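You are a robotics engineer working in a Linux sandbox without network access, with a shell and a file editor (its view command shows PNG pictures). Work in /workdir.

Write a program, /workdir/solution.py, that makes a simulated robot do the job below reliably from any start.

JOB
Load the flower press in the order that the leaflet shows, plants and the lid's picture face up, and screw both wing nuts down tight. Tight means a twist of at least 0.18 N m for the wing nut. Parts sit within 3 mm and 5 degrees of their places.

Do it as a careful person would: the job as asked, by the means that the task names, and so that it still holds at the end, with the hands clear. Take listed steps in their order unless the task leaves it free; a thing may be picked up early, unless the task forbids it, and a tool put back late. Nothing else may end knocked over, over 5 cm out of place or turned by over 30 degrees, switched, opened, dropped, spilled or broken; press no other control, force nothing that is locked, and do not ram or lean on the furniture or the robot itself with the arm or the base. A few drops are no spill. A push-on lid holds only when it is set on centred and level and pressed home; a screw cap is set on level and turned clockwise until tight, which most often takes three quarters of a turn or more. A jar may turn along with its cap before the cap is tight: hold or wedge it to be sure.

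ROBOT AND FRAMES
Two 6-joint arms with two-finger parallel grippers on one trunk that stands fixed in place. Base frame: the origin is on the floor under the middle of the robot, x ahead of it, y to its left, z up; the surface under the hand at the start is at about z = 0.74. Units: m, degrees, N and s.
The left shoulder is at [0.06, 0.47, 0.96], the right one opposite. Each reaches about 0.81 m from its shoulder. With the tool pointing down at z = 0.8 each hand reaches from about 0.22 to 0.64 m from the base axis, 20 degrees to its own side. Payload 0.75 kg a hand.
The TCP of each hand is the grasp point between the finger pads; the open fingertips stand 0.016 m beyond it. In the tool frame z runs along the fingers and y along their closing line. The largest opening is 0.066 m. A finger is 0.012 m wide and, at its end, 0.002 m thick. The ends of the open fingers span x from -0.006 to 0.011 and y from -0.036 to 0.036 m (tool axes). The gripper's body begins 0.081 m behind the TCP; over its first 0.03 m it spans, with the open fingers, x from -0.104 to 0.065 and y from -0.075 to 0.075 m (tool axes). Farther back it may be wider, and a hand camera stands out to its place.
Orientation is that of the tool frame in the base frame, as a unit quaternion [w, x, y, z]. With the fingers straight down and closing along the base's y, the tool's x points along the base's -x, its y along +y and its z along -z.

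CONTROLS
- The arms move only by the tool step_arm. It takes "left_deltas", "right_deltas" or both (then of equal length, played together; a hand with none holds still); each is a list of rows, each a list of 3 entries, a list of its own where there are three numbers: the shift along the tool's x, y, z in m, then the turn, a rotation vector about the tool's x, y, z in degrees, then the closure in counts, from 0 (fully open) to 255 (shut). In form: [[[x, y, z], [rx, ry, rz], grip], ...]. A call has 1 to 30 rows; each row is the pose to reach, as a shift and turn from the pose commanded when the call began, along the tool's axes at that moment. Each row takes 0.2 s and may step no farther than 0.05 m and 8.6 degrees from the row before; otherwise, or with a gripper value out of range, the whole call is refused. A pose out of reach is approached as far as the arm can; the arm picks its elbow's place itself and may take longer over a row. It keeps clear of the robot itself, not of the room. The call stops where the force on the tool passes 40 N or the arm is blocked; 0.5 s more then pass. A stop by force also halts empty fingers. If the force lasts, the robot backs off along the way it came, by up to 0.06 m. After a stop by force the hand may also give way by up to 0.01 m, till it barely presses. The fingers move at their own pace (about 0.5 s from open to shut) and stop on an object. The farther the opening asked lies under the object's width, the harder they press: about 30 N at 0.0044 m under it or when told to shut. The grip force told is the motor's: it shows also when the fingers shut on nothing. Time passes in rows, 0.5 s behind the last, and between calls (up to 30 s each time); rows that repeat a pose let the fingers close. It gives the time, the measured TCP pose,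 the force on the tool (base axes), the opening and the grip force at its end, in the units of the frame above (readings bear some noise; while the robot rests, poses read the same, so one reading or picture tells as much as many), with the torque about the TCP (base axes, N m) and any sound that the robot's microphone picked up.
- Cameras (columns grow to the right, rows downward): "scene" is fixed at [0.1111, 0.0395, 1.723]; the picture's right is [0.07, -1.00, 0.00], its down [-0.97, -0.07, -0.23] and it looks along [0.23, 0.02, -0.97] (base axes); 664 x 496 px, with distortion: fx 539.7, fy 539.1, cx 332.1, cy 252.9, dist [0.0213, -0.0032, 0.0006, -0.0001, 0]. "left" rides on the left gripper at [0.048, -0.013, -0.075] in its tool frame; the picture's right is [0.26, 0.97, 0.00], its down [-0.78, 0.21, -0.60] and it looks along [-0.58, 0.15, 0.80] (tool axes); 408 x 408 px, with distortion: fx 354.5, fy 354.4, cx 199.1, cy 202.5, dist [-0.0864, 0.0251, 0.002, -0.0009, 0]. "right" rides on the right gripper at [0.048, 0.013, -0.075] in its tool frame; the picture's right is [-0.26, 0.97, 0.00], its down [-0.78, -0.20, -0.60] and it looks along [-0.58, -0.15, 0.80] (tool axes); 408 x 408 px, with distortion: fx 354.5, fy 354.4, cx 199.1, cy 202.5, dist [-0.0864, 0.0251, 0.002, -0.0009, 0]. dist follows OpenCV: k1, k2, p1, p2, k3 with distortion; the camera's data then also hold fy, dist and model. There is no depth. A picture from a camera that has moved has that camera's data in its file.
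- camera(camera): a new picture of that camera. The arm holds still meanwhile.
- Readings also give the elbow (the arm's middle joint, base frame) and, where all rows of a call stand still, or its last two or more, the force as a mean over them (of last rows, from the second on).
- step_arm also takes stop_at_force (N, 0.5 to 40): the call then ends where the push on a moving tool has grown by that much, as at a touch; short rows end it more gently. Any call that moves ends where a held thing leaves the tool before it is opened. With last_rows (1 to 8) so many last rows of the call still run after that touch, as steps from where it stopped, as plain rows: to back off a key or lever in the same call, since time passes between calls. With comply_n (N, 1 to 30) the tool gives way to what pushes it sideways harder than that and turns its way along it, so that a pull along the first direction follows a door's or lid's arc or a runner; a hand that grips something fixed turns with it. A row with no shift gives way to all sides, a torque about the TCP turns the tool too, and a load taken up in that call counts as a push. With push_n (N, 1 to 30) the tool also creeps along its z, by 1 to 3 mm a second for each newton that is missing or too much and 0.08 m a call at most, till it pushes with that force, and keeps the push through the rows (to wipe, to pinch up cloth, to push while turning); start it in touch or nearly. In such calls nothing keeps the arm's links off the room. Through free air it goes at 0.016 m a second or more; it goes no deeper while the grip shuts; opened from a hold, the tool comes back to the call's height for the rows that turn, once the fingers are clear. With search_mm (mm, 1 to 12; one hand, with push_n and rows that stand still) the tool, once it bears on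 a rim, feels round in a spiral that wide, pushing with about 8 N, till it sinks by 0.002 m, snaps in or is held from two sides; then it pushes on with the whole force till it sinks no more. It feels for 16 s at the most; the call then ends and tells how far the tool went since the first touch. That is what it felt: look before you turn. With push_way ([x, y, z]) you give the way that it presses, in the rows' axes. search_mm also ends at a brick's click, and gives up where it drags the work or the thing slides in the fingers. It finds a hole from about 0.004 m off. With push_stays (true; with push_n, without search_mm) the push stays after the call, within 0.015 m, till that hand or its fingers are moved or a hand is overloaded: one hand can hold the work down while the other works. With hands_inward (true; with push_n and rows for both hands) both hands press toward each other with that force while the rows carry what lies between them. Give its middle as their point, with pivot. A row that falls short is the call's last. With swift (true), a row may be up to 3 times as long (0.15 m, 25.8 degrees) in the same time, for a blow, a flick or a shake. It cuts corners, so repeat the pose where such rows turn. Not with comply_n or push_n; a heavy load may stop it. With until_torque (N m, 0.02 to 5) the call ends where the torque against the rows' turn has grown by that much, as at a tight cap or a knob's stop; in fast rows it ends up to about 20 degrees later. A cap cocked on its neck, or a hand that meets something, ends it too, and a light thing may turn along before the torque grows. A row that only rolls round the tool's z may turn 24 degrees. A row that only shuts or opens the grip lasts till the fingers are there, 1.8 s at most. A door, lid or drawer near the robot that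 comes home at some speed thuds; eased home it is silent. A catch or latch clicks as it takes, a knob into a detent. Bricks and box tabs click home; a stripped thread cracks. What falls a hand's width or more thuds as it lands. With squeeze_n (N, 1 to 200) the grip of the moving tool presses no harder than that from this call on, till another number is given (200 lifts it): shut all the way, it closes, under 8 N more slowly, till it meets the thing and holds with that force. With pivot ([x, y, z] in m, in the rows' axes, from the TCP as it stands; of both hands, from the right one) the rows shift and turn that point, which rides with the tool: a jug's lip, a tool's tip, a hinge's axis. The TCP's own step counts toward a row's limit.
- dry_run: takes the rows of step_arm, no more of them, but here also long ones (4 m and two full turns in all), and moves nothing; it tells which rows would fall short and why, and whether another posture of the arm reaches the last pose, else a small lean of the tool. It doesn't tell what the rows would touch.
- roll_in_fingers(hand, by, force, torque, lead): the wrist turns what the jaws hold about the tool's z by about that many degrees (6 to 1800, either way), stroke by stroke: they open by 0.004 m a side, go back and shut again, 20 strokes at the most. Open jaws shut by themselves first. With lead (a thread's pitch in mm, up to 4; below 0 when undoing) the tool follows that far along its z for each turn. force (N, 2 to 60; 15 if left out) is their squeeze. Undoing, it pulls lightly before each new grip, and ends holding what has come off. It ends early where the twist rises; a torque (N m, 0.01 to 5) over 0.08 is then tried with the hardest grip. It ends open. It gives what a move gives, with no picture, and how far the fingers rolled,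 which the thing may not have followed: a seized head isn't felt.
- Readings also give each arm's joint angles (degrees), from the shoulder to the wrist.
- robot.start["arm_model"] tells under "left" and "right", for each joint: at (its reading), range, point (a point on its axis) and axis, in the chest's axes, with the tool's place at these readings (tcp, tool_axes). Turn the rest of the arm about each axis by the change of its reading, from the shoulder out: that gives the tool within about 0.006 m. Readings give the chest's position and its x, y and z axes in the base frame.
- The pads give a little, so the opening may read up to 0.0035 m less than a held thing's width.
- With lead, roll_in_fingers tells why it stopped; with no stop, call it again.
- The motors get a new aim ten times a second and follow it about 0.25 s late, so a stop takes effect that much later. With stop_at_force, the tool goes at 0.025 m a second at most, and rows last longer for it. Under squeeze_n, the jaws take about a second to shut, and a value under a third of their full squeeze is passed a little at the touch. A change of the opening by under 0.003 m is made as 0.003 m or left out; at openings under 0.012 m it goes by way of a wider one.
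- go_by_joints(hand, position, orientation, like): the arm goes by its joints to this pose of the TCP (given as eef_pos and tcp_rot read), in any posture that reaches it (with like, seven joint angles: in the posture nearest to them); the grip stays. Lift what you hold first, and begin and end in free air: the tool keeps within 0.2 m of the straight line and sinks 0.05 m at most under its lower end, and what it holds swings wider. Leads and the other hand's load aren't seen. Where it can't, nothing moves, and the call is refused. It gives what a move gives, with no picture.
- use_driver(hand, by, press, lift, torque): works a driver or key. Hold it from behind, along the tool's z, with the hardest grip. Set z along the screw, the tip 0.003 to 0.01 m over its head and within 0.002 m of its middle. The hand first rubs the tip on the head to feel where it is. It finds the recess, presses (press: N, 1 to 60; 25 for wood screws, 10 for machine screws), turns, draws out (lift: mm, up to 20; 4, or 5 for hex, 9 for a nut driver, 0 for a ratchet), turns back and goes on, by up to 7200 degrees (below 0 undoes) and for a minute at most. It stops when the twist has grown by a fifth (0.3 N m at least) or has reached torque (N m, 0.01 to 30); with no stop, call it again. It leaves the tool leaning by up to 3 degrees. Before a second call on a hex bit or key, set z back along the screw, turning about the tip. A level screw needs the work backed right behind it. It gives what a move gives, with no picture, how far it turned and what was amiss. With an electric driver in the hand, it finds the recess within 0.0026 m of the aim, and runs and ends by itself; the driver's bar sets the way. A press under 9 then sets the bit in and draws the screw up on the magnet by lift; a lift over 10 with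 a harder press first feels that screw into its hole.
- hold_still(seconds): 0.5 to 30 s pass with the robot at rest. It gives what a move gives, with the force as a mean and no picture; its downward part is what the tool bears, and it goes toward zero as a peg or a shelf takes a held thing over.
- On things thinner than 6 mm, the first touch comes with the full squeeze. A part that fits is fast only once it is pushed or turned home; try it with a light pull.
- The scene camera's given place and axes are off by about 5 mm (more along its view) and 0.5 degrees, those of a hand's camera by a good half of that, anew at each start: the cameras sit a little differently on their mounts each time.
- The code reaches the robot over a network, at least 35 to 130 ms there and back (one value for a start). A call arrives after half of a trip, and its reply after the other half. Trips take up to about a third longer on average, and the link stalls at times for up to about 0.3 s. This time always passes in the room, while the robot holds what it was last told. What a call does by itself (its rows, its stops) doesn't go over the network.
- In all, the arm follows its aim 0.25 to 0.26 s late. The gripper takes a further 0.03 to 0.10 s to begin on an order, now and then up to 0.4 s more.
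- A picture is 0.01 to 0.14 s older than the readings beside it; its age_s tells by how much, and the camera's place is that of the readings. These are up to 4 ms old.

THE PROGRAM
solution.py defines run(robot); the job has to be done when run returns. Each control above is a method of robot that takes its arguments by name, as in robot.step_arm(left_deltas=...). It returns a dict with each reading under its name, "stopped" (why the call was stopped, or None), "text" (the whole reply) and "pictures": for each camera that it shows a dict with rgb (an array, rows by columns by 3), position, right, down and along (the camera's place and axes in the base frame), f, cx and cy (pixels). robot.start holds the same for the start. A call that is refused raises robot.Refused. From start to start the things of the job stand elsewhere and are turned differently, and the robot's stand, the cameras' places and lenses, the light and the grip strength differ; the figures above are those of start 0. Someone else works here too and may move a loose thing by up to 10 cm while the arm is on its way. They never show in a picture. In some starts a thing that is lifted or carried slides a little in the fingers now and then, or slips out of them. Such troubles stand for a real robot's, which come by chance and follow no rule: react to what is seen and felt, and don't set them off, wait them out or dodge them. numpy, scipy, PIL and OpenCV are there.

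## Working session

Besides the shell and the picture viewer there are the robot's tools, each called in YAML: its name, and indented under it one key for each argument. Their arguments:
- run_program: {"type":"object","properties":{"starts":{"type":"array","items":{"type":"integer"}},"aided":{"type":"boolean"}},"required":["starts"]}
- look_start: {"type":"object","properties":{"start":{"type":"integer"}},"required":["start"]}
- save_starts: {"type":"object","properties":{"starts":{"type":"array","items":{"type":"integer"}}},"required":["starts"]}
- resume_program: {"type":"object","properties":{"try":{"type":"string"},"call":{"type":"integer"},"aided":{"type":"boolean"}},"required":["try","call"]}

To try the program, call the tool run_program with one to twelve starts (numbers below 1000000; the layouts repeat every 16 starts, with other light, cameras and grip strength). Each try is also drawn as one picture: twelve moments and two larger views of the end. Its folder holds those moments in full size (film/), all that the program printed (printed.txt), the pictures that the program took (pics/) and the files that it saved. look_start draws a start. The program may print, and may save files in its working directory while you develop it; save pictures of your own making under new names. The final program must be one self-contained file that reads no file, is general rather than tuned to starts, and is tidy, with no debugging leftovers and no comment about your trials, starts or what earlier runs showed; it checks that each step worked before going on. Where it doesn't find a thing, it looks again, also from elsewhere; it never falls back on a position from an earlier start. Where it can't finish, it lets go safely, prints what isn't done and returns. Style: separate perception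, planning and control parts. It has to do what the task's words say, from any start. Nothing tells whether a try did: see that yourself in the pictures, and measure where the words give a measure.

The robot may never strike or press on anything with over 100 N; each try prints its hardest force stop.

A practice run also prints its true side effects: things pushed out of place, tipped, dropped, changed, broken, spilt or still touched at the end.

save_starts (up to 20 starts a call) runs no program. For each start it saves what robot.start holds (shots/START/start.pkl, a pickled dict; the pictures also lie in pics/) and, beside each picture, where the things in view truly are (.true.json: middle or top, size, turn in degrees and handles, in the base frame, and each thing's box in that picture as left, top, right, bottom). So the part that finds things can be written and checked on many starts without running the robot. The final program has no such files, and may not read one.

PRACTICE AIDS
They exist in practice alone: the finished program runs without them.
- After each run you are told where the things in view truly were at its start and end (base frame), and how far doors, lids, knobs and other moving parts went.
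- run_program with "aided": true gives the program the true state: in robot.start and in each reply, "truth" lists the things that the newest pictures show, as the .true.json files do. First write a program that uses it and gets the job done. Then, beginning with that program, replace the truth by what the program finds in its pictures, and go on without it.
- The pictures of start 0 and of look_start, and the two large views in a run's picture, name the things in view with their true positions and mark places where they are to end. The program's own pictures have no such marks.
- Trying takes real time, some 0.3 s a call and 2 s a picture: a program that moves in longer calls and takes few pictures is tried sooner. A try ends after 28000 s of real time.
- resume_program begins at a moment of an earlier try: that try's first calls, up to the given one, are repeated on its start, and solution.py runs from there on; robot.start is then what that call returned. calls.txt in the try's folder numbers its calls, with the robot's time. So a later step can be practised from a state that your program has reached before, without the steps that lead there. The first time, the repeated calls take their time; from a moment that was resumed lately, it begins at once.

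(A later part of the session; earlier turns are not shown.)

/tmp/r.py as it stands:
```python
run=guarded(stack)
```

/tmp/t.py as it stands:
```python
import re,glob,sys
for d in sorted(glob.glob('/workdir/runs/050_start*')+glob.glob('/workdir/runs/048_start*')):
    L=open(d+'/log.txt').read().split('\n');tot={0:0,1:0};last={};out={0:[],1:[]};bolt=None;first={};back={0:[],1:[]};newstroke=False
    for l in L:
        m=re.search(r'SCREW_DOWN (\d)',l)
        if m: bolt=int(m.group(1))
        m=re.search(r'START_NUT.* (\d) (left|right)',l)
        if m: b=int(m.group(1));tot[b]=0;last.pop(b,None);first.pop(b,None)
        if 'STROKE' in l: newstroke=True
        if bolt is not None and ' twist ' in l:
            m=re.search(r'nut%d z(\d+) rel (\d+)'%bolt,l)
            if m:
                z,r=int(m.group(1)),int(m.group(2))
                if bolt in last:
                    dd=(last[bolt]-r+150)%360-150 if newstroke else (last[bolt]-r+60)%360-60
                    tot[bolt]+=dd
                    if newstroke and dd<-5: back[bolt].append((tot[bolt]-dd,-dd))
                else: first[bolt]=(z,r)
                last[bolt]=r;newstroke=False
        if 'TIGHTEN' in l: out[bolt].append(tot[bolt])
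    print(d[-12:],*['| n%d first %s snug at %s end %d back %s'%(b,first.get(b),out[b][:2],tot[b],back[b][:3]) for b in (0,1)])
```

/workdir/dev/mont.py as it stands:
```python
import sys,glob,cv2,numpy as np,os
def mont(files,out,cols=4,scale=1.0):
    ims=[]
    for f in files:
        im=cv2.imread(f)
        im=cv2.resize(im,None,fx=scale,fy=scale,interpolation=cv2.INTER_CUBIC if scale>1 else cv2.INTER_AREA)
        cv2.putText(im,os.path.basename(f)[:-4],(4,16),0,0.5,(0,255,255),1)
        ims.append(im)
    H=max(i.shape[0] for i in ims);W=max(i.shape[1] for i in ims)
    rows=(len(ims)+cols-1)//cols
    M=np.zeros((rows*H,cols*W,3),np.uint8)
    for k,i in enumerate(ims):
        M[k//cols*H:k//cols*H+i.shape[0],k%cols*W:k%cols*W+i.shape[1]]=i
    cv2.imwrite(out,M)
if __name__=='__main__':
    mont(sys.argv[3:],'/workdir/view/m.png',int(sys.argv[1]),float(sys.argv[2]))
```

```bash
cd /workdir; export OMP_NUM_THREADS=1; python3 /tmp/t.py; cat dev/dbg.py | head -150
```

```text
048_start112 | n0 first (801, 53) snug at [427, 474] end 1895 back [(1895, 18)] | n1 first (801, 51) snug at [1873] end 1905 back []
048_start114 | n0 first (801, 54) snug at [1851] end 1890 back [] | n1 first (801, 229) snug at [1866] end 1901 back []
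048_start115 | n0 first (801, 237) snug at [1860] end 1895 back [] | n1 first (801, 228) snug at [1866] end 1900 back []
048_start116 | n0 first (801, 59) snug at [1872] end 1908 back [] | n1 first (801, 237) snug at [1863] end 1902 back []
048_start118 | n0 first (801, 66) snug at [1867] end 1904 back [] | n1 first (801, 49) snug at [1863] end 1899 back []
048_start120 | n0 first None snug at [] end 0 back [] | n1 first None snug at [] end 0 back []
048_start121 | n0 first (801, 52) snug at [1854] end 1896 back [(1861, 7)] | n1 first (801, 237) snug at [1874] end 1912 back []
048_start122 | n0 first (801, 232) snug at [1868] end 1903 back [] | n1 first (801, 231) snug at [1879] end 1912 back []
048_start123 | n0 first (801, 58) snug at [246, 321] end 1891 back [] | n1 first (801, 53) snug at [1866] end 1901 back []
048_start124 | n0 first (801, 55) snug at [1855, 1851] end 1895 back [(1894, 43)] | n1 first (801, 47) snug at [1865, 1903] end 1903 back []
048_start125 | n0 first (801, 52) snug at [1854, 1874] end 1892 back [(1891, 17)] | n1 first (801, 49) snug at [1866] end 1900 back []
048_start127 | n0 first (801, 70) snug at [1862] end 1897 back [] | n1 first (801, 59) snug at [1865] end 1902 back []
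050_start128 | n0 first (801, 213) snug at [1840, 1869] end 1883 back [(1847, 7), (1882, 13)] | n1 first (801, 244) snug at [1886] end 1925 back []
050_start129 | n0 first (801, 62) snug at [786, 1859] end 1894 back [] | n1 first (801, 50) snug at [1867] end 1898 back []
050_start132 | n0 first (801, 62) snug at [1873] end 1907 back [] | n1 first (801, 56) snug at [1864] end 1899 back []
050_start133 | n0 first (801, 56) snug at [1869, 1883] end 1905 back [(1905, 86)] | n1 first (801, 232) snug at [1872] end 1911 back []
050_start134 | n0 first (801, 67) snug at [] end 1870 back [(1857, 139), (1866, 109), (1874, 91)] | n1 first (801, 61) snug at [] end 1147 back []
050_start135 | n0 first (801, 57) snug at [1854] end 1890 back [] | n1 first (801, 51) snug at [1870] end 1898 back []
050_start136 | n0 first (801, 57) snug at [1864] end 1900 back [] | n1 first (801, 57) snug at [1877] end 1914 back []
050_start140 | n0 first (801, 235) snug at [1855] end 1892 back [] | n1 first (801, 47) snug at [1865] end 1904 back []
050_start141 | n0 first (801, 51) snug at [1859] end 1893 back [] | n1 first (801, 64) snug at [1883] end 1917 back []
050_start142 | n0 first (801, 65) snug at [1862] end 1899 back [] | n1 first (801, 50) snug at [1862, 1897] end 1898 back []
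050_start143 | n0 first (801, 72) snug at [1866] end 1907 back [] | n1 first (801, 69) snug at [1877] end 1912 back []
050_start152 | n0 first (801, 56) snug at [1862, 1892] end 1906 back [(1869, 7), (1906, 14)] | n1 first (801, 167) snug at [1983] end 2019 back []


# ---------------- debugging aids
import pickle, time, traceback
np.set_printoptions(precision=1, suppress=True, linewidth=200)
KIND={'corrugated card':'card','pansy blotter':'pansy','fern blotter':'fern','flower press lid':'lid','wing nut':'nut','flower press base':'base'}
def md(t): return t/spread(1,1)
DBG=dict(prof=False,n=0,truth=None,calls=0,save=True,depth=0,t=0)
def log(*a):
    with open('log.txt','a') as f: print('%4d %4.0f'%(DBG['calls'],DBG['t']),' '*DBG['depth'],*a,file=f)
_print=print
def print(*a,**k):
    _print(*a,**k)
    if not k: log('PRINT',*a)
def draw(view,fit=None,sc=2):
    im=cv2.resize((255*(view.image[:,:,::-1]/255)**.75).astype(np.uint8),None,fx=sc,fy=sc,interpolation=cv2.INTER_CUBIC)
    for e in (fit.edges if fit else []):
        if not len(e.points): continue
        u=view.project(apply(e.thing.pose(),e.points))
        for q,o in zip(u,fit.agreeing[e.thing]): cv2.circle(im,tuple(np.round(((q+.5)*sc-.5)*16).astype(int)),14,(255,255,0) if o else (255,0,255),-1,cv2.LINE_AA,4)
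    return im
def _view(self,name):
    r=self.robot.camera(camera=name);DBG['calls']+=1;t=r.get('truth');DBG['truth']=(t['things'] if isinstance(t,dict) else t) or []
    if DBG.get('rec') is not None: DBG['rec'].append(dict(cam=name,pic=r['pictures'][name],q={s:h.q for s,h in self.scene.hands.items()},gap={s:h.gap for s,h in self.scene.hands.items()},truth=DBG['truth']))
    v=View(r['pictures'][name],self.scene.cameras[name]);v.name=name;DBG['n']+=1;v.n=DBG['calls'];v.truth=DBG['truth'];return v
Rig.view=_view
_call=Rig.call
def call(self,name,**a):
    DBG['calls']+=1;r=_call(self,name,**a);DBG['t']=r['time_s'];return r
Rig.call=call
def vs_truth(sc,things,T):
    out=[];b=[t for t in T if t['name']=='flower press board']
    off=np.r_[np.array(b[0]['centre'][:2])-sc.board.pose()[:2,3],0] if b else DBG.get('off',np.zeros(3));DBG['off']=off
    for p in things:
        c=apply(p.pose(),NUT.middle if p.kind=='nut' else (0,0,.011) if p.kind=='base' else (0,0,-p.shape.thickness/2))+off
        C=[t for t in T if KIND.get(t['name'])==p.kind]
        if not C: continue
        t=min(C,key=lambda t:np.linalg.norm(t['centre']-c))
        out.append('%s%s y%.0f t%.0f/%d'%(p.kind,((c-t['centre'])/MM).round().astype(int),wrapped(heading(p.pose())-t['yaw']*DEG,np.pi)/DEG,slant(p.pose())/DEG,t['tilt']))
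    return ' '.join(out)
_reg=Scene.register
def reg(self,view,*a,**k):
    f=_reg(self,view,*a,**k)
    log('pic',view.name,'FAILED' if f is None else '%.2f %d | '%f.share()+' '.join('%s %d/%d'%(t.kind,*c) for t,c in f.support.items() if c[1]>14 and t.kind not in('rest','board')))
    if DBG['save']: cv2.imwrite('v%04d_%s.jpg'%(view.n,view.name),draw(view,f,1.5),[cv2.IMWRITE_JPEG_QUALITY,85])
    return f
Scene.register=reg
_follow=Scene.follow
def follow(self,views,doubts):
    try: _follow(self,views,doubts)
    finally:
        if views[0].truth: log('  vs',vs_truth(self,doubts,[t for v in views for t in v.truth]))
Scene.follow=follow
class _P(pickle.Pickler):
    def persistent_id(self,o):
        for k,v in _SH.items():
            if o is v: return k
        if isinstance(o,type) and globals().get(o.__name__) is o and o.__module__==Scene.__module__: return o.__name__
_SH=dict(NUT=NUT,BASE=BASE,BOARD=BOARD,REST=REST,**{'PLATES["%s"]'%k:v for k,v in PLATES.items()})
class _U(pickle.Unpickler):
    def persistent_load(self,k): return eval(k,globals())
def dump(job,name):
    with open(name+'.pkl','wb') as f: _P(f).dump((job.scene,{s:(a.command,a.bias,a.closure) for s,a in job.arms.items()},{k:v for k,v in job.__dict__.items() if k not in('rig','scene','arms')},DBG['calls']))
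def short(a):
    if isinstance(a,Thing): return '%s@%s'%(a.kind,(a.pose()[:3,3]/MM).round().astype(int))+(' t%.0f'%(slant(a.pose())/DEG))
    if isinstance(a,Grip): return 'grip(%s w%.0f lean%.0f x%.0f c%.1f)'%(a.side,a.width/MM,slant(a.tool@DOWN)/DEG,apply(a.tool,FINGERTIP)[0]/MM,a.cost)+('->%s t%.0f lean%.0f'%((a.goal[:3,3]/MM).round().astype(int),slant(a.goal)/DEG,slant(a.goal@a.tool@DOWN)/DEG) if a.goal is not None else '')
    if isinstance(a,np.ndarray): return str(a[:3,3]/MM) if a.shape==(4,4) else ''
    return str(a) if isinstance(a,(str,int,float,bool,np.bool_)) else ''
def traced(cls,*names):
    for name in names:
        def wrap(fn,name):
            def f(self,*a,**k):
                log(name.upper(),*[short(x) for x in a]);DBG['depth']+=2
                try: r=fn(self,*a,**k)
                except Trouble as e:
                    log('!!',str(e)[:200]);raise
                finally: DBG['depth']-=2
                if name in('survey','examine'):
                    log('=>',*[short(p) for p in [self.scene.base]+self.scene.pieces if p not in self.scene.stack and (name=='survey' or p is a[0])])
                    if DBG['truth']: log('  vs',vs_truth(self.scene,[p for p in self.scene.pieces if p not in self.scene.stack and (name=='survey' or p is a[0])],DBG.get('scene_truth',[])if name=='survey' else DBG['truth']))
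                if name in('_search','seat','stroke','tighten','find_press'): log('->',r)
                return r
            return f
        setattr(cls,name,wrap(getattr(cls,name),name))
traced(Worker,'survey','examine','take','set_down','hold_over_bolts','recover')
traced(Job,'load','move_nut','start_nut','screw_down','stroke','tighten','slide_press','check_nuts','put_aside')
traced(Scene,'_search','seat','find_press')
_survey=Worker.survey
def survey(self,*a,**k):
    name='survey%04d'%DBG['calls'];dump(self,name);DBG['rec']=[]
    try: _survey(self,*a,**k)
    except Trouble: raise
    except Exception: print('BUG',traceback.format_exc()[-900:]);raise
    finally: pickle.dump(DBG['rec'],open(name+'_views.pkl','wb'));DBG['rec']=None
Worker.survey=survey
_f2=Scene._fit_to
def _ft(self,sights,things):
    r=_f2(self,sights,things)
    if len(things)==1 and things[0] not in self.pieces: log('pic cand',short(things[0]),'share %.2f'%r)
    return r
Scene._fit_to=_ft
_v2=Rig.view
def _view2(self,name):
    v=_v2(self,name)
    if name=='scene': DBG['scene_truth']=v.truth
    return v
Rig.view=_view2
_offs=Worker.offsets
def offsets(self,*a):
    r=_offs(self,*a);log('AT',r.ravel()/MM);return r
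Worker.offsets=offsets
_off=Arm.off_aim
def off_aim(self,m):
    r=_off(self,m);import sys
    if sys._getframe(1).f_code.co_name=='hold_over_bolts' or abs(m.mean(0)).max()>1e-9:
        l,o,a=self.way_down();log('miss' if sys._getframe(1).f_code.co_name=='hold_over_bolts' else '  aim',np.c_[(m-np.outer(m[:,2],l))@o,(m-np.outer(m[:,2],l))@a,m[:,2]].ravel()/MM,'%.2f'%r)
    return r
Arm.off_aim=off_aim
def TT(r):
    t=r.get('truth');t=(t['things'] if isinstance(t,dict) else t) or []
    b=[x for x in t if x['name']=='flower press base'];mm=lambda x:(np.array(x['centre'])*1000).round().astype(int)
    if not b: return ''
    return 'base %s y%.0f '%(mm(b[0]),b[0]['yaw'])+' '.join('| nut%d z%d rel %.0f'%(x['centre'][1]<b[0]['centre'][1],mm(x)[2],(x['yaw']-b[0]['yaw'])%360) for x in t if x['name']=='wing nut' and x['centre'][2]>.78)+''.join(' | board %s y%.0f'%(mm(x)[:2],x['yaw']) for x in t if x['name']=='flower press board')
_twist=Arm.twist
def twist(self):
    t=_twist(self)
    if DBG.get('tw')!=DBG['calls']: DBG['tw']=DBG['calls'];log('twist %.2f wind %.0f gap %.1f z%.1f'%(t,self.wind()/DEG,self.hand.gap/MM,apply(self.hand.pose(),FINGERTIP)[2]/MM),self.rig.reply[self.side+'_ft_force'],TT(self.rig.reply))
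    return t
Arm.twist=twist
_push=Arm.bear_on
def bear_on(self,push,angle=0,**o):
    _push(self,push,angle,**o)
    if not angle: log('  bear',push,'z%.1f'%(apply(self.hand.pose(),FINGERTIP)[2]/MM),self.rig.reply[self.side+'_ft_force'],TT(self.rig.reply))
Arm.bear_on=bear_on
_step=Job.step
def step(self):
    dump(self,'s%04d'%DBG['calls']);self.__dict__.setdefault('slide_misses',[np.zeros(2)])
    try: _step(self)
    except Trouble: raise
    except Exception: print('BUG',traceback.format_exc()[-900:]);raise
Job.step=step
_send=Arm.send
def send(self,poses,**o):
    try: return _send(self,poses,**o)
    finally:
        r=self.rig.reply;extra=' '.join(l for l in r['text'].split('\n') if not (l.startswith('stops so far') and not r['stopped']) and not l.startswith(('left_','right_','time_s','chest','left joints allow','right joints allow')))[:300]
        with open('moves.txt','a') as f: f.write('%d %s n%d q %s cmd-q %s F %s gap %.1f %s\n'%(DBG['calls'],self.side[0],len(poses),self.hand.q/DEG,(self.kinematics.posture(poses[-1])-self.hand.q)/DEG,r[self.side+'_ft_force'],self.hand.gap*1000,extra))
        if extra.strip(): log('TEXT',extra[:200])
Arm.send=send
_run=run
```

```bash
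cd /workdir; for r in 050_start133 048_start124 050_start152; do echo == $r; grep -n -E "TIGHTEN|SCREW_DOWN|CHECK_NUTS|PRINT|-> (True|False)" runs/$r/log.txt | grep -A3 -B1 -E "TIGHTEN|CHECK" | head -40; done
```

```text
== 050_start133
612: 778 1673    -> True
621: 786 1686      TIGHTEN 
628: 793 1694      -> True
629: 793 1694    -> True
633: 801 1706    -> True
--
691: 880 1867    -> True
700: 890 1883      TIGHTEN 
707: 897 1891      -> True
708: 897 1891    -> True
712: 905 1904    -> True
723: 925 1936    -> True
724: 925 1936  CHECK_NUTS
737: 935 1956  SCREW_DOWN 0 left -inf
750: 953 1995      TIGHTEN 
758: 961 2004      -> True
759: 961 2004    -> True
763: 969 2016    -> True
774: 991 2049    -> True
775: 991 2049  CHECK_NUTS
788:1004 2084  PRINT The press is loaded and both wing nuts are tight.
789:1004 2084  PRINT calls 1004 robot s 2084 real s 3942 cpu 225
== 048_start124
661: 823 1779    -> True
669: 830 1793      TIGHTEN 
677: 838 1802      -> True
678: 838 1802    -> True
682: 846 1814    -> True
--
762: 960 2040    -> True
769: 969 2054      TIGHTEN 
789: 985 2073  PRINT Trying again, as the press turns along with the nut
800:1013 2141    -> True
819:1040 2196    -> True
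820:1040 2196  SCREW_DOWN 1 left -inf
834:1058 2223      TIGHTEN 
847:1071 2238      -> True
848:1071 2238    -> True
852:1079 2252    -> True
863:1100 2289    -> True
864:1100 2289  CHECK_NUTS
877:1110 2309  SCREW_DOWN 0 left -inf
891:1127 2334      TIGHTEN 
899:1135 2344      -> True
900:1135 2344    -> True
904:1143 2356    -> True
915:1163 2393    -> True
916:1163 2393  CHECK_NUTS
929:1175 2422  PRINT The press is loaded and both wing nuts are tight.
930:1175 2422  PRINT calls 1175 robot s 2422 real s 4315 cpu 266
== 050_start152
703: 961 2207    -> True
713: 970 2222      TIGHTEN 
723: 980 2234      -> True
724: 980 2234    -> True
728: 988 2246    -> True
--
883:1204 2688    -> True
892:1213 2702      TIGHTEN 
900:1221 2711      -> True
901:1221 2711    -> True
905:1229 2724    -> True
--
927:1268 2786    -> True
928:1268 2786  CHECK_NUTS
941:1278 2804  SCREW_DOWN 0 left -inf
953:1297 2837      TIGHTEN 
961:1305 2846      -> True
962:1305 2846    -> True
966:1313 2858    -> True
--
982:1336 2896    -> True
983:1336 2896  CHECK_NUTS
996:1350 2936  PRINT The press is loaded and both wing nuts are tight.
997:1350 2936  PRINT calls 1350 robot s 2936 real s 4827 cpu 464
```

```bash
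cd /workdir; sed -n '615,790p' runs/050_start133/log.txt | grep -v "pic " | cut -c1-190
```

```text
 782 1678      bear 12 z785.7 [0.8, -0.6, 2.6] base [455 157 769] y-90 | nut0 z796 rel 347 | nut1 z798 rel 166 | board [405 154] y-90
 783 1679      bear 12 z785.7 [0.8, -1.1, 5.5] base [455 157 769] y-90 | nut0 z796 rel 347 | nut1 z798 rel 166 | board [405 154] y-90
 784 1680      bear 12 z785.6 [0.5, -2.2, 9.2] base [455 157 769] y-90 | nut0 z796 rel 347 | nut1 z798 rel 166 | board [405 154] y-90
 785 1682    STROKE 
 785 1682      twist 0.04 wind 90 gap 13.9 z785.6 [0.7, -1.3, 8.9] base [453 159 769] y-89 | nut0 z796 rel 347 | nut1 z798 rel 166 | board [405 154] y-90
 786 1686      TEXT stopped in row 12 (left hand): the torque grew by the amount asked; the commanded pose is now the measured one
 786 1686      TIGHTEN 
 787 1687          bear 24 z785.6 [1.8, -1.2, 7.9] base [451 160 769] y-90 | nut0 z796 rel 313 | nut1 z798 rel 166 | board [405 154] y-90
 788 1689          bear 24 z785.5 [1.1, -0.6, 13.9] base [451 160 769] y-90 | nut0 z795 rel 313 | nut1 z798 rel 166 | board [405 155] y-90
 789 1690          bear 24 z785.5 [1.6, -0.9, 20.5] base [451 160 769] y-90 | nut0 z795 rel 313 | nut1 z798 rel 166 | board [405 155] y-90
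 790 1691        twist 0.31 wind 50 gap 13.9 z785.4 [0.6, -0.4, 21.1] base [451 160 769] y-90 | nut0 z795 rel 311 | nut1 z798 rel 166 | board [405 155] y-90
 791 1692        twist 0.45 wind 47 gap 14.1 z785.4 [-0.5, 0.0, 21.5] base [450 160 769] y-90 | nut0 z795 rel 310 | nut1 z798 rel 166 | board [405 155] y-90
 792 1694        twist 0.51 wind 47 gap 14.3 z785.4 [1.6, -1.2, 24.6] base [450 160 769] y-91 | nut0 z795 rel 311 | nut1 z798 rel 167 | board [405 155] y-90
 793 1694      -> True
 793 1694    -> True
 801 1706    FIND_PRESS 
 801 1706    -> True
 801 1706  SCREW_DOWN 1 left -inf
 806 1716      vs base[-1  1  0] y1 t0/0
 808 1719      vs base[-1  1  0] y1 t0/0
 816 1728      bear 12 z786.9 [0.9, -2.5, -0.2] base [450 159 769] y-91 | nut0 z796 rel 312 | nut1 z798 rel 167 | board [405 155] y-90
 817 1729      bear 12 z786.3 [1.3, -3.6, 4.3] base [450 159 769] y-91 | nut0 z796 rel 312 | nut1 z798 rel 167 | board [405 155] y-90
 818 1730      bear 12 z785.9 [3.0, -4.1, 8.7] base [450 159 769] y-91 | nut0 z796 rel 312 | nut1 z798 rel 167 | board [405 155] y-90
 819 1732    STROKE 
 819 1732      twist 0.04 wind 102 gap 13.9 z786.0 [0.5, -1.4, 4.7] base [449 159 769] y-91 | nut0 z796 rel 312 | nut1 z798 rel 167 | board [405 155] y-90
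 820 1739      twist 0.11 wind 38 gap 13.9 z786.0 [0.1, -0.5, 11.7] base [449 161 769] y-91 | nut0 z796 rel 311 | nut1 z797 rel 103 | board [405 155] y-90
 821 1743      twist 0.13 wind -25 gap 13.9 z785.7 [0.0, -0.1, 10.4] base [449 160 769] y-91 | nut0 z796 rel 311 | nut1 z797 rel 38 | board [405 155] y-90
 822 1747      twist 0.08 wind -89 gap 13.9 z785.9 [2.1, -3.4, 12.4] base [449 160 769] y-91 | nut0 z796 rel 311 | nut1 z797 rel 334 | board [405 155] y-90
 822 1747    -> False
 828 1758    _SEARCH nut@[443  82 787] t0 [442.7  81.6 787.2] 
 828 1758    -> True
 834 1765      bear 12 z786.6 [3.5, -3.0, 1.5] base [448 163 769] y-92 | nut0 z796 rel 312 | nut1 z797 rel 335 | board [405 155] y-90
 835 1766      bear 12 z786.4 [3.5, -3.7, 4.5] base [448 163 769] y-92 | nut0 z796 rel 312 | nut1 z797 rel 335 | board [405 155] y-90
 836 1768      bear 12 z786.1 [1.9, -1.8, 6.5] base [447 163 769] y-92 | nut0 z796 rel 312 | nut1 z797 rel 335 | board [405 155] y-90
 837 1769      bear 12 z785.8 [1.9, -1.2, 9.4] base [447 163 769] y-92 | nut0 z796 rel 312 | nut1 z797 rel 335 | board [405 155] y-90
 838 1770    STROKE 
 838 1770      twist 0.03 wind 89 gap 13.9 z786.0 [0.5, -1.3, 6.3] base [446 165 769] y-92 | nut0 z796 rel 312 | nut1 z797 rel 335 | board [405 155] y-90
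 839 1775      twist 0.13 wind 25 gap 13.9 z785.7 [1.6, -0.9, 12.2] base [446 165 769] y-92 | nut0 z796 rel 312 | nut1 z797 rel 271 | board [405 155] y-90
 840 1780      twist 0.12 wind -39 gap 13.9 z785.3 [0.7, -2.1, 12.0] base [446 165 769] y-92 | nut0 z796 rel 311 | nut1 z797 rel 206 | board [405 155] y-90
 841 1783      twist 0.13 wind -90 gap 13.9 z785.6 [2.7, -1.1, 13.1] base [446 165 769] y-92 | nut0 z796 rel 311 | nut1 z797 rel 155 | board [405 155] y-90
 841 1783    -> False
 847 1794    _SEARCH nut@[438  86 787] t0 [437.8  85.9 786.7] 
 847 1794    -> True
 850 1798      bear 12 z788.0 [2.3, -1.6, -0.5] base [444 167 769] y-93 | nut0 z796 rel 311 | nut1 z797 rel 156 | board [405 155] y-90
 851 1799      bear 12 z786.0 [1.3, -0.3, 2.1] base [444 167 769] y-93 | nut0 z796 rel 311 | nut1 z797 rel 156 | board [405 155] y-90
 852 1801      bear 12 z785.8 [-0.3, 0.0, 6.4] base [444 167 769] y-93 | nut0 z796 rel 311 | nut1 z797 rel 156 | board [405 155] y-90
 853 1802      bear 12 z785.7 [2.5, -1.1, 10.0] base [444 167 769] y-93 | nut0 z796 rel 311 | nut1 z797 rel 156 | board [405 155] y-90
 854 1803    STROKE 
 854 1803      twist -0.01 wind 90 gap 13.9 z785.6 [1.3, -2.0, 12.0] base [442 169 769] y-93 | nut0 z796 rel 311 | nut1 z797 rel 156 | board [405 155] y-90
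 855 1810      twist 0.06 wind 26 gap 13.9 z785.6 [-1.4, 1.0, 9.3] base [442 170 769] y-93 | nut0 z796 rel 311 | nut1 z796 rel 92 | board [405 155] y-90
 856 1814      twist 0.16 wind -38 gap 13.9 z785.5 [1.2, -1.6, 14.3] base [442 170 769] y-93 | nut0 z796 rel 311 | nut1 z796 rel 28 | board [405 155] y-90
 857 1818      twist 0.10 wind -91 gap 13.9 z785.4 [0.2, 0.1, 13.1] base [442 170 769] y-93 | nut0 z796 rel 311 | nut1 z796 rel 335 | board [405 155] y-90
 857 1818    -> False
 863 1829    _SEARCH nut@[432  91 786] t0 [432.1  90.7 786.2] 
 863 1829    -> True
 866 1833      bear 12 z786.4 [1.6, -2.4, -0.8] base [442 170 769] y-93 | nut0 z796 rel 311 | nut1 z796 rel 335 | board [405 155] y-90
 867 1834      bear 12 z786.2 [1.4, -1.7, 4.1] base [442 170 769] y-93 | nut0 z796 rel 311 | nut1 z796 rel 335 | board [405 155] y-90
 868 1835      bear 12 z786.0 [1.3, -1.8, 6.3] base [442 170 769] y-93 | nut0 z796 rel 311 | nut1 z796 rel 335 | board [405 155] y-90
 869 1836      bear 12 z785.8 [2.4, -1.5, 7.8] base [442 170 769] y-93 | nut0 z796 rel 311 | nut1 z796 rel 335 | board [405 155] y-90
 870 1838      bear 12 z785.7 [1.7, -1.6, 10.7] base [442 170 769] y-93 | nut0 z796 rel 311 | nut1 z796 rel 335 | board [405 155] y-90
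 871 1839    STROKE 
 871 1839      twist 0.02 wind 88 gap 13.9 z785.7 [1.9, -2.0, 10.9] base [441 171 769] y-93 | nut0 z796 rel 311 | nut1 z796 rel 335 | board [405 155] y-90
 872 1846      twist 0.12 wind 24 gap 13.9 z785.4 [-1.2, -1.2, 10.1] base [440 173 769] y-94 | nut0 z796 rel 312 | nut1 z796 rel 272 | board [405 155] y-90
 873 1852      twist 0.16 wind -40 gap 13.9 z785.4 [0.3, -2.6, 13.7] base [440 174 769] y-94 | nut0 z796 rel 312 | nut1 z796 rel 207 | board [405 155] y-90
 874 1857      twist 0.17 wind -90 gap 13.9 z785.3 [-3.3, 1.5, 13.9] base [446 173 769] y-96 | nut0 z796 rel 311 | nut1 z796 rel 160 | board [405 155] y-90
 874 1857    -> False
 880 1867    _SEARCH nut@[430  93 786] t0 [429.9  92.7 786. ] 
 880 1867    -> True
 885 1874      bear 12 z785.9 [2.2, -2.6, 3.4] base [448 171 769] y-96 | nut0 z796 rel 312 | nut1 z796 rel 160 | board [405 155] y-90
 886 1875      bear 12 z785.9 [1.6, -1.8, 5.0] base [448 171 769] y-96 | nut0 z796 rel 312 | nut1 z796 rel 160 | board [405 155] y-90
 887 1876      bear 12 z785.9 [2.5, -2.7, 6.9] base [448 171 769] y-96 | nut0 z796 rel 312 | nut1 z796 rel 160 | board [405 155] y-90
 888 1877      bear 12 z785.8 [3.2, -2.5, 9.5] base [448 171 769] y-96 | nut0 z796 rel 312 | nut1 z796 rel 160 | board [405 155] y-90
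 889 1878    STROKE 
 889 1878      twist 0.00 wind 90 gap 13.9 z785.6 [2.6, -1.6, 8.2] base [448 170 769] y-96 | nut0 z796 rel 312 | nut1 z796 rel 160 | board [405 155] y-90
 890 1883      TEXT stopped in row 12 (left hand): the torque grew by the amount asked; the commanded pose is now the measured one
 890 1883      TIGHTEN 
 891 1884          bear 24 z785.6 [-1.2, 2.0, 9.2] base [448 171 769] y-96 | nut0 z796 rel 312 | nut1 z795 rel 122 | board [405 155] y-90
 892 1885          bear 24 z785.5 [1.9, -0.4, 17.8] base [448 171 769] y-96 | nut0 z796 rel 312 | nut1 z795 rel 122 | board [405 155] y-90
 893 1886          bear 24 z785.5 [0.1, 0.0, 20.3] base [448 171 769] y-96 | nut0 z796 rel 312 | nut1 z795 rel 122 | board [405 155] y-90
 894 1888        twist 0.34 wind 46 gap 14.1 z785.5 [2.2, -2.0, 20.9] base [448 171 769] y-96 | nut0 z796 rel 312 | nut1 z795 rel 121 | board [405 155] y-90
 895 1889        twist 0.45 wind 45 gap 14.1 z785.5 [1.6, -2.5, 22.3] base [448 171 769] y-96 | nut0 z796 rel 311 | nut1 z795 rel 121 | board [405 155] y-90
 896 1890        twist 0.51 wind 44 gap 14.3 z785.4 [0.7, -1.6, 24.2] base [448 171 769] y-96 | nut0 z796 rel 311 | nut1 z795 rel 121 | board [405 155] y-90
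 897 1891      -> True
 897 1891    -> True
 905 1904    FIND_PRESS 
 905 1904    -> True
 905 1904  SLIDE_PRESS [-0. -0.  0.]
 910 1917      vs base[-1  0  0] y-0 t0/0
 912 1919      vs base[-1  0  0] y-0 t0/0
 925 1936    FIND_PRESS 
 925 1936    -> True
 925 1936  CHECK_NUTS
 925 1936    EXAMINE nut@[449 228 786] t0
 930 1946    => nut@[450 228 786] t1
 930 1946      vs nut[0 1 0] y0 t1/0
 930 1946    EXAMINE nut@[450  76 786] t1
 935 1956    => nut@[450  76 787] t1
 935 1956      vs nut[0 0 1] y0 t1/0
 935 1956  SCREW_DOWN 0 left -inf
 941 1974      vs base[-1  1  0] y0 t0/0
 943 1976      vs base[-1  1  0] y0 t0/0
 949 1983      bear 12 z786.0 [0.7, 0.4, 5.0] base [456 155 769] y-90 | nut0 z796 rel 36 | nut1 z796 rel 122 | board [405 155] y-90
 950 1985      bear 12 z785.9 [1.3, -0.3, 8.3] base [456 155 769] y-90 | nut0 z796 rel 36 | nut1 z796 rel 122 | board [405 155] y-90
 951 1986    STROKE 
 951 1986      twist 0.00 wind 137 gap 13.9 z785.8 [0.2, 0.9, 10.1] base [455 155 769] y-90 | nut0 z796 rel 37 | nut1 z796 rel 123 | board [405 155] y-90
 952 1992      twist 0.10 wind 75 gap 13.9 z785.8 [0.2, 0.2, 10.7] base [452 156 769] y-90 | nut0 z796 rel 333 | nut1 z796 rel 123 | board [405 155] y-90
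 953 1995      TEXT stopped in row 9 (left hand): the torque grew by the amount asked; the commanded pose is now the measured one
 953 1995      TIGHTEN 
 954 1996          bear 24 z785.7 [1.5, -0.2, 12.1] base [447 157 769] y-93 | nut0 z795 rel 313 | nut1 z796 rel 122 | board [405 155] y-90
 955 1997          bear 24 z785.7 [2.1, -0.8, 13.9] base [447 157 769] y-93 | nut0 z795 rel 313 | nut1 z796 rel 122 | board [405 155] y-90
 956 1998          bear 24 z785.7 [0.2, -1.0, 17.6] base [447 157 769] y-93 | nut0 z795 rel 313 | nut1 z796 rel 122 | board [405 155] y-90
 957 1999          bear 24 z785.6 [-0.4, 0.4, 21.0] base [447 157 769] y-93 | nut0 z795 rel 313 | nut1 z796 rel 122 | board [405 155] y-90
 958 2001        twist 0.32 wind 48 gap 14.1 z785.6 [1.6, 0.2, 22.1] base [447 157 769] y-93 | nut0 z795 rel 310 | nut1 z796 rel 122 | board [405 155] y-90
 959 2002        twist 0.63 wind 45 gap 14.3 z785.5 [-1.0, 0.4, 22.8] base [446 157 769] y-94 | nut0 z795 rel 311 | nut1 z796 rel 123 | board [405 155] y-90
 960 2003        twist 0.64 wind 45 gap 14.3 z785.5 [0.4, -0.7, 26.2] base [446 157 769] y-94 | nut0 z795 rel 311 | nut1 z796 rel 123 | board [405 155] y-90
 961 2004      -> True
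 961 2004    -> True
 969 2016    FIND_PRESS 
 969 2016    -> True
 969 2016  SLIDE_PRESS [0.7 0.  0. ]
 974 2028      vs base[-1  1  0] y1 t0/0
 976 2030      vs base[-1  2  0] y1 t0/0
 991 2049    FIND_PRESS 
 991 2049    -> True
 991 2049  CHECK_NUTS
 991 2049    EXAMINE nut@[451  73 787] t1
 997 2063    => nut@[451  74 786] t1
 997 2063      vs nut[ 0 -1  0] y0 t1/0
 997 2063    EXAMINE nut@[451 226 786] t0
1002 2073    => nut@[451 226 787] t1
1002 2073      vs nut[0 0 1] y-0 t1/0
1004 2084  PRINT The press is loaded and both wing nuts are tight.
1004 2084  PRINT calls 1004 robot s 2084 real s 3942 cpu 225
```

```bash
cd /workdir; ls runs/050_start133 | grep -v "^v\|^s[0-9]\|^survey" ; ls runs/050_start133/pics | tail -8; ls runs/050_start133 | grep -E "^v(089|09[0-3])"; sed -n '895,935p' runs/050_start133/calls.txt | cut -c1-200
```

```text
calls.txt
film
film.png
log.txt
moves.txt
pics
printed.txt
solution.py
989_left.json
989_left.png
994_left.json
994_left.png
995_scene.json
995_scene.png
997_left.json
997_left.png
v0904_scene.jpg
v0905_left.jpg
v0909_left.jpg
v0910_scene.jpg
v0912_left.jpg
v0916_left.jpg
v0924_scene.jpg
v0925_left.jpg
v0927_left.jpg
v0929_left.jpg
v0930_left.jpg
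v0932_left.jpg
v0934_left.jpg
v0935_left.jpg
895 1888.7 s step_arm
896 1889.9 s step_arm
897 1890.9 s step_arm
898 1892.2 s step_arm
899 1893.4 s step_arm
900 1894.8 s step_arm
901 1897.0 s step_arm
902 1898.4 s step_arm
903 1903.8 s step_arm
904 1903.9 s camera
905 1904.0 s camera
906 1910.6 s step_arm
907 1915.6 s step_arm
908 1916.8 s step_arm
909 1916.9 s camera
910 1917.0 s camera
911 1919.0 s step_arm
912 1919.1 s camera
913 1920.9 s step_arm
914 1922.1 s step_arm
915 1923.0 s step_arm
916 1923.1 s camera
917 1924.7 s step_arm
918 1925.8 s step_arm
919 1927.4 s step_arm
920 1928.4 s step_arm
921 1929.8 s step_arm
922 1932.0 s step_arm
923 1936.0 s step_arm
924 1936.0 s camera
925 1936.1 s camera
926 1940.8 s step_arm
927 1940.9 s camera
928 1945.6 s step_arm
929 1945.7 s camera
930 1947.2 s camera
931 1951.3 s step_arm
932 1951.4 s camera
933 1955.6 s step_arm
934 1955.7 s camera
935 1957.4 s camera
```

```bash
cd /workdir/runs/050_start133; python3 ../../dev/mont.py 4 0.62 v0904_scene.jpg v0905_left.jpg v0909_left.jpg v0910_scene.jpg v0912_left.jpg v0916_left.jpg v0924_scene.jpg v0925_left.jpg v0927_left.jpg v0929_left.jpg; ls pics | head; ls film
```

```text
000_left.json
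000_left.png
000_right.json
000_right.png
000_scene.json
000_scene.png
006_scene.json
006_scene.png
007_scene.json
007_scene.png
00_0s.png
01_106s.png
02_254s.png
03_469s.png
04_708s.png
05_883s.png
06_1226s.png
07_1530s.png
08_1706s.png
09_1904s.png
10_2016s.png
11_2084s.png
```

View /workdir/view/m.png

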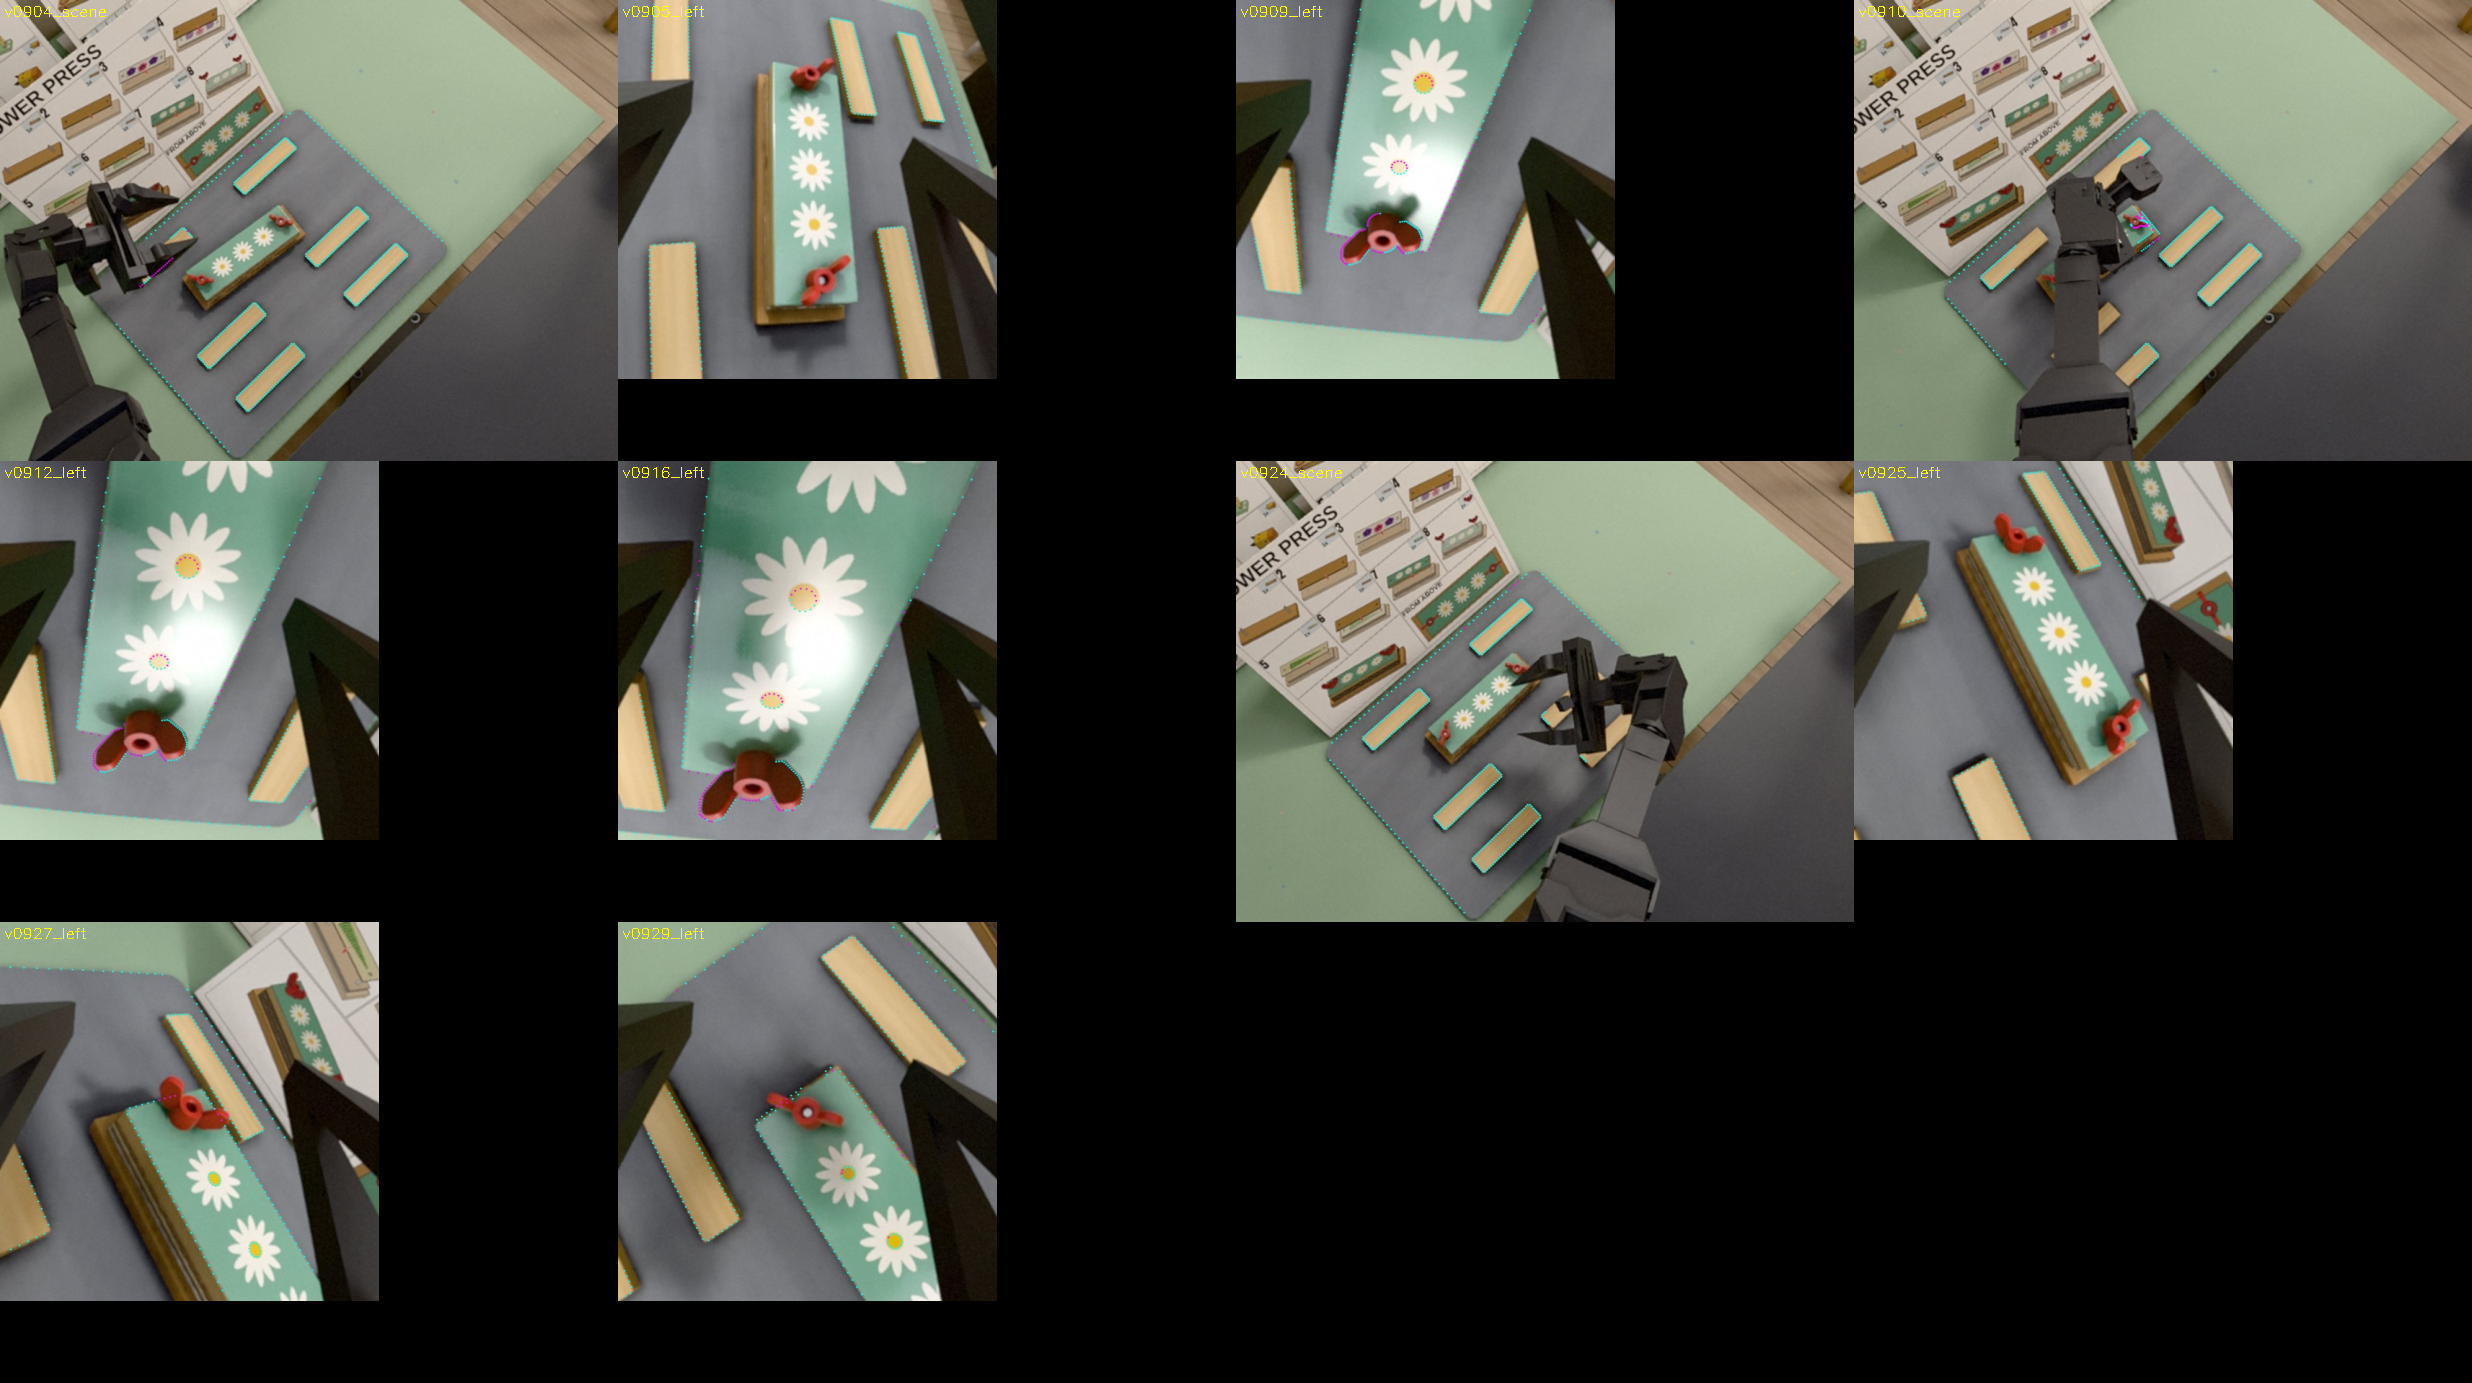

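```bash
cd /workdir; cat runs/050_start133/pics/995_scene.json | head -c 1500; echo; cat runs/050_start133/printed.txt | tail -5; ls runs/051_start134; sed -n 150,200p dev/dbg.py; cat dev/r.py
```

```text
{"position": [0.1938, 0.2621, 1.7349], "right": [-0.6975, -0.7166, 0.0], "down": [-0.6892, 0.6709, -0.2736], "along": [0.196, -0.1908, -0.9618], "f": 672.0, "cx": 332.1, "cy": 252.9, "fy": 671.4, "dist": [0.0213, -0.0032, 0.0006, -0.0001, 0], "model": "radial", "age_s": 0.07}
The press is loaded and both wing nuts are tight.
calls 1004 robot s 2084 real s 3942 cpu 225
calls.txt
film
film.png
log.txt
moves.txt
pics
printed.txt
s0732.pkl
solution.py
v0736_left.jpg
v0737_scene.jpg
v0739_left.jpg
v0742_left.jpg
w0755.jpg
w0757.jpg
w0759.jpg
w0761.jpg
w0763.jpg
w0765.jpg
w0767.jpg
w0769.jpg
w0771.jpg
w0773.jpg
_run=run
def run(robot):
    import cProfile;t0=time.time();pr=cProfile.Profile() if DBG.get('prof') else None
    if pr: pr.enable()
    try: _run(robot)
    except Exception: print(traceback.format_exc()[-900:])
    if pr: pr.disable();pr.dump_stats('prof.out')
    print('calls',DBG['calls'],'robot s %.0f'%DBG['t'],'real s %.0f'%(time.time()-t0),'cpu %.0f'%time.process_time())
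def resume_from(path):
    def init(self,robot):
        self.rig=rig=Rig.__new__(Rig);rig.robot=robot;rig.scene,A,rest,DBG['calls']=_U(open(path,'rb')).load();rig.scene.__dict__.setdefault('threaded',set());rig.reply=robot.start;rig.arms={s:Arm(rig,s) for s in SIDES}
        for s,a in rig.arms.items(): a.command,a.bias,a.closure=A[s]
        self.scene,self.arms=rig.scene,rig.arms;self.__dict__.update(rest);self.__dict__.setdefault('slide_misses',[np.zeros(2)]);keep=set(self.examined);survey=Job.survey
        def once(self,*a,**k): Job.survey=survey;self.examined|=keep
        Job.survey=once
    Job.__init__=init
resume_from('/workdir/runs/050_start134/s0732.pkl')
_s3=Arm.send
def _send3(self,poses,**o):
    try: return _s3(self,poses,**o)
    finally: log('SENT n%d wind %.0f gap %.1f tip'%(len(poses),self.wind()/DEG,self.hand.gap/MM),apply(self.hand.pose(),FINGERTIP)/MM,self.rig.reply[self.side+'_ft_force'],self.rig.reply[self.side+'_ft_torque'][2],TT(self.rig.reply))
Arm.send=_send3
_sw=Arm.swing
def _swing(self,*a,**k):
    self.ROWS=3
    s=Arm.send
    def s2(self,poses,**o):
        r=s(self,poses,**o);v=self.rig.view('left');cv2.imwrite('w%04d.jpg'%DBG['calls'],draw(v,None,1));return r
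    Arm.send=s2
    try: _sw(self,*a,**k)
    finally: Arm.send=s;self.ROWS=24
Arm.swing=_swing
def _fn(self,*a):
    raise Trouble('stop')
Scene.follow_nut=_fn
_rec=Worker.recover
def _r(self):
    _rec(self);self.left_to_do=lambda: [];self.survey=lambda **k: None
Worker.recover=_r
```

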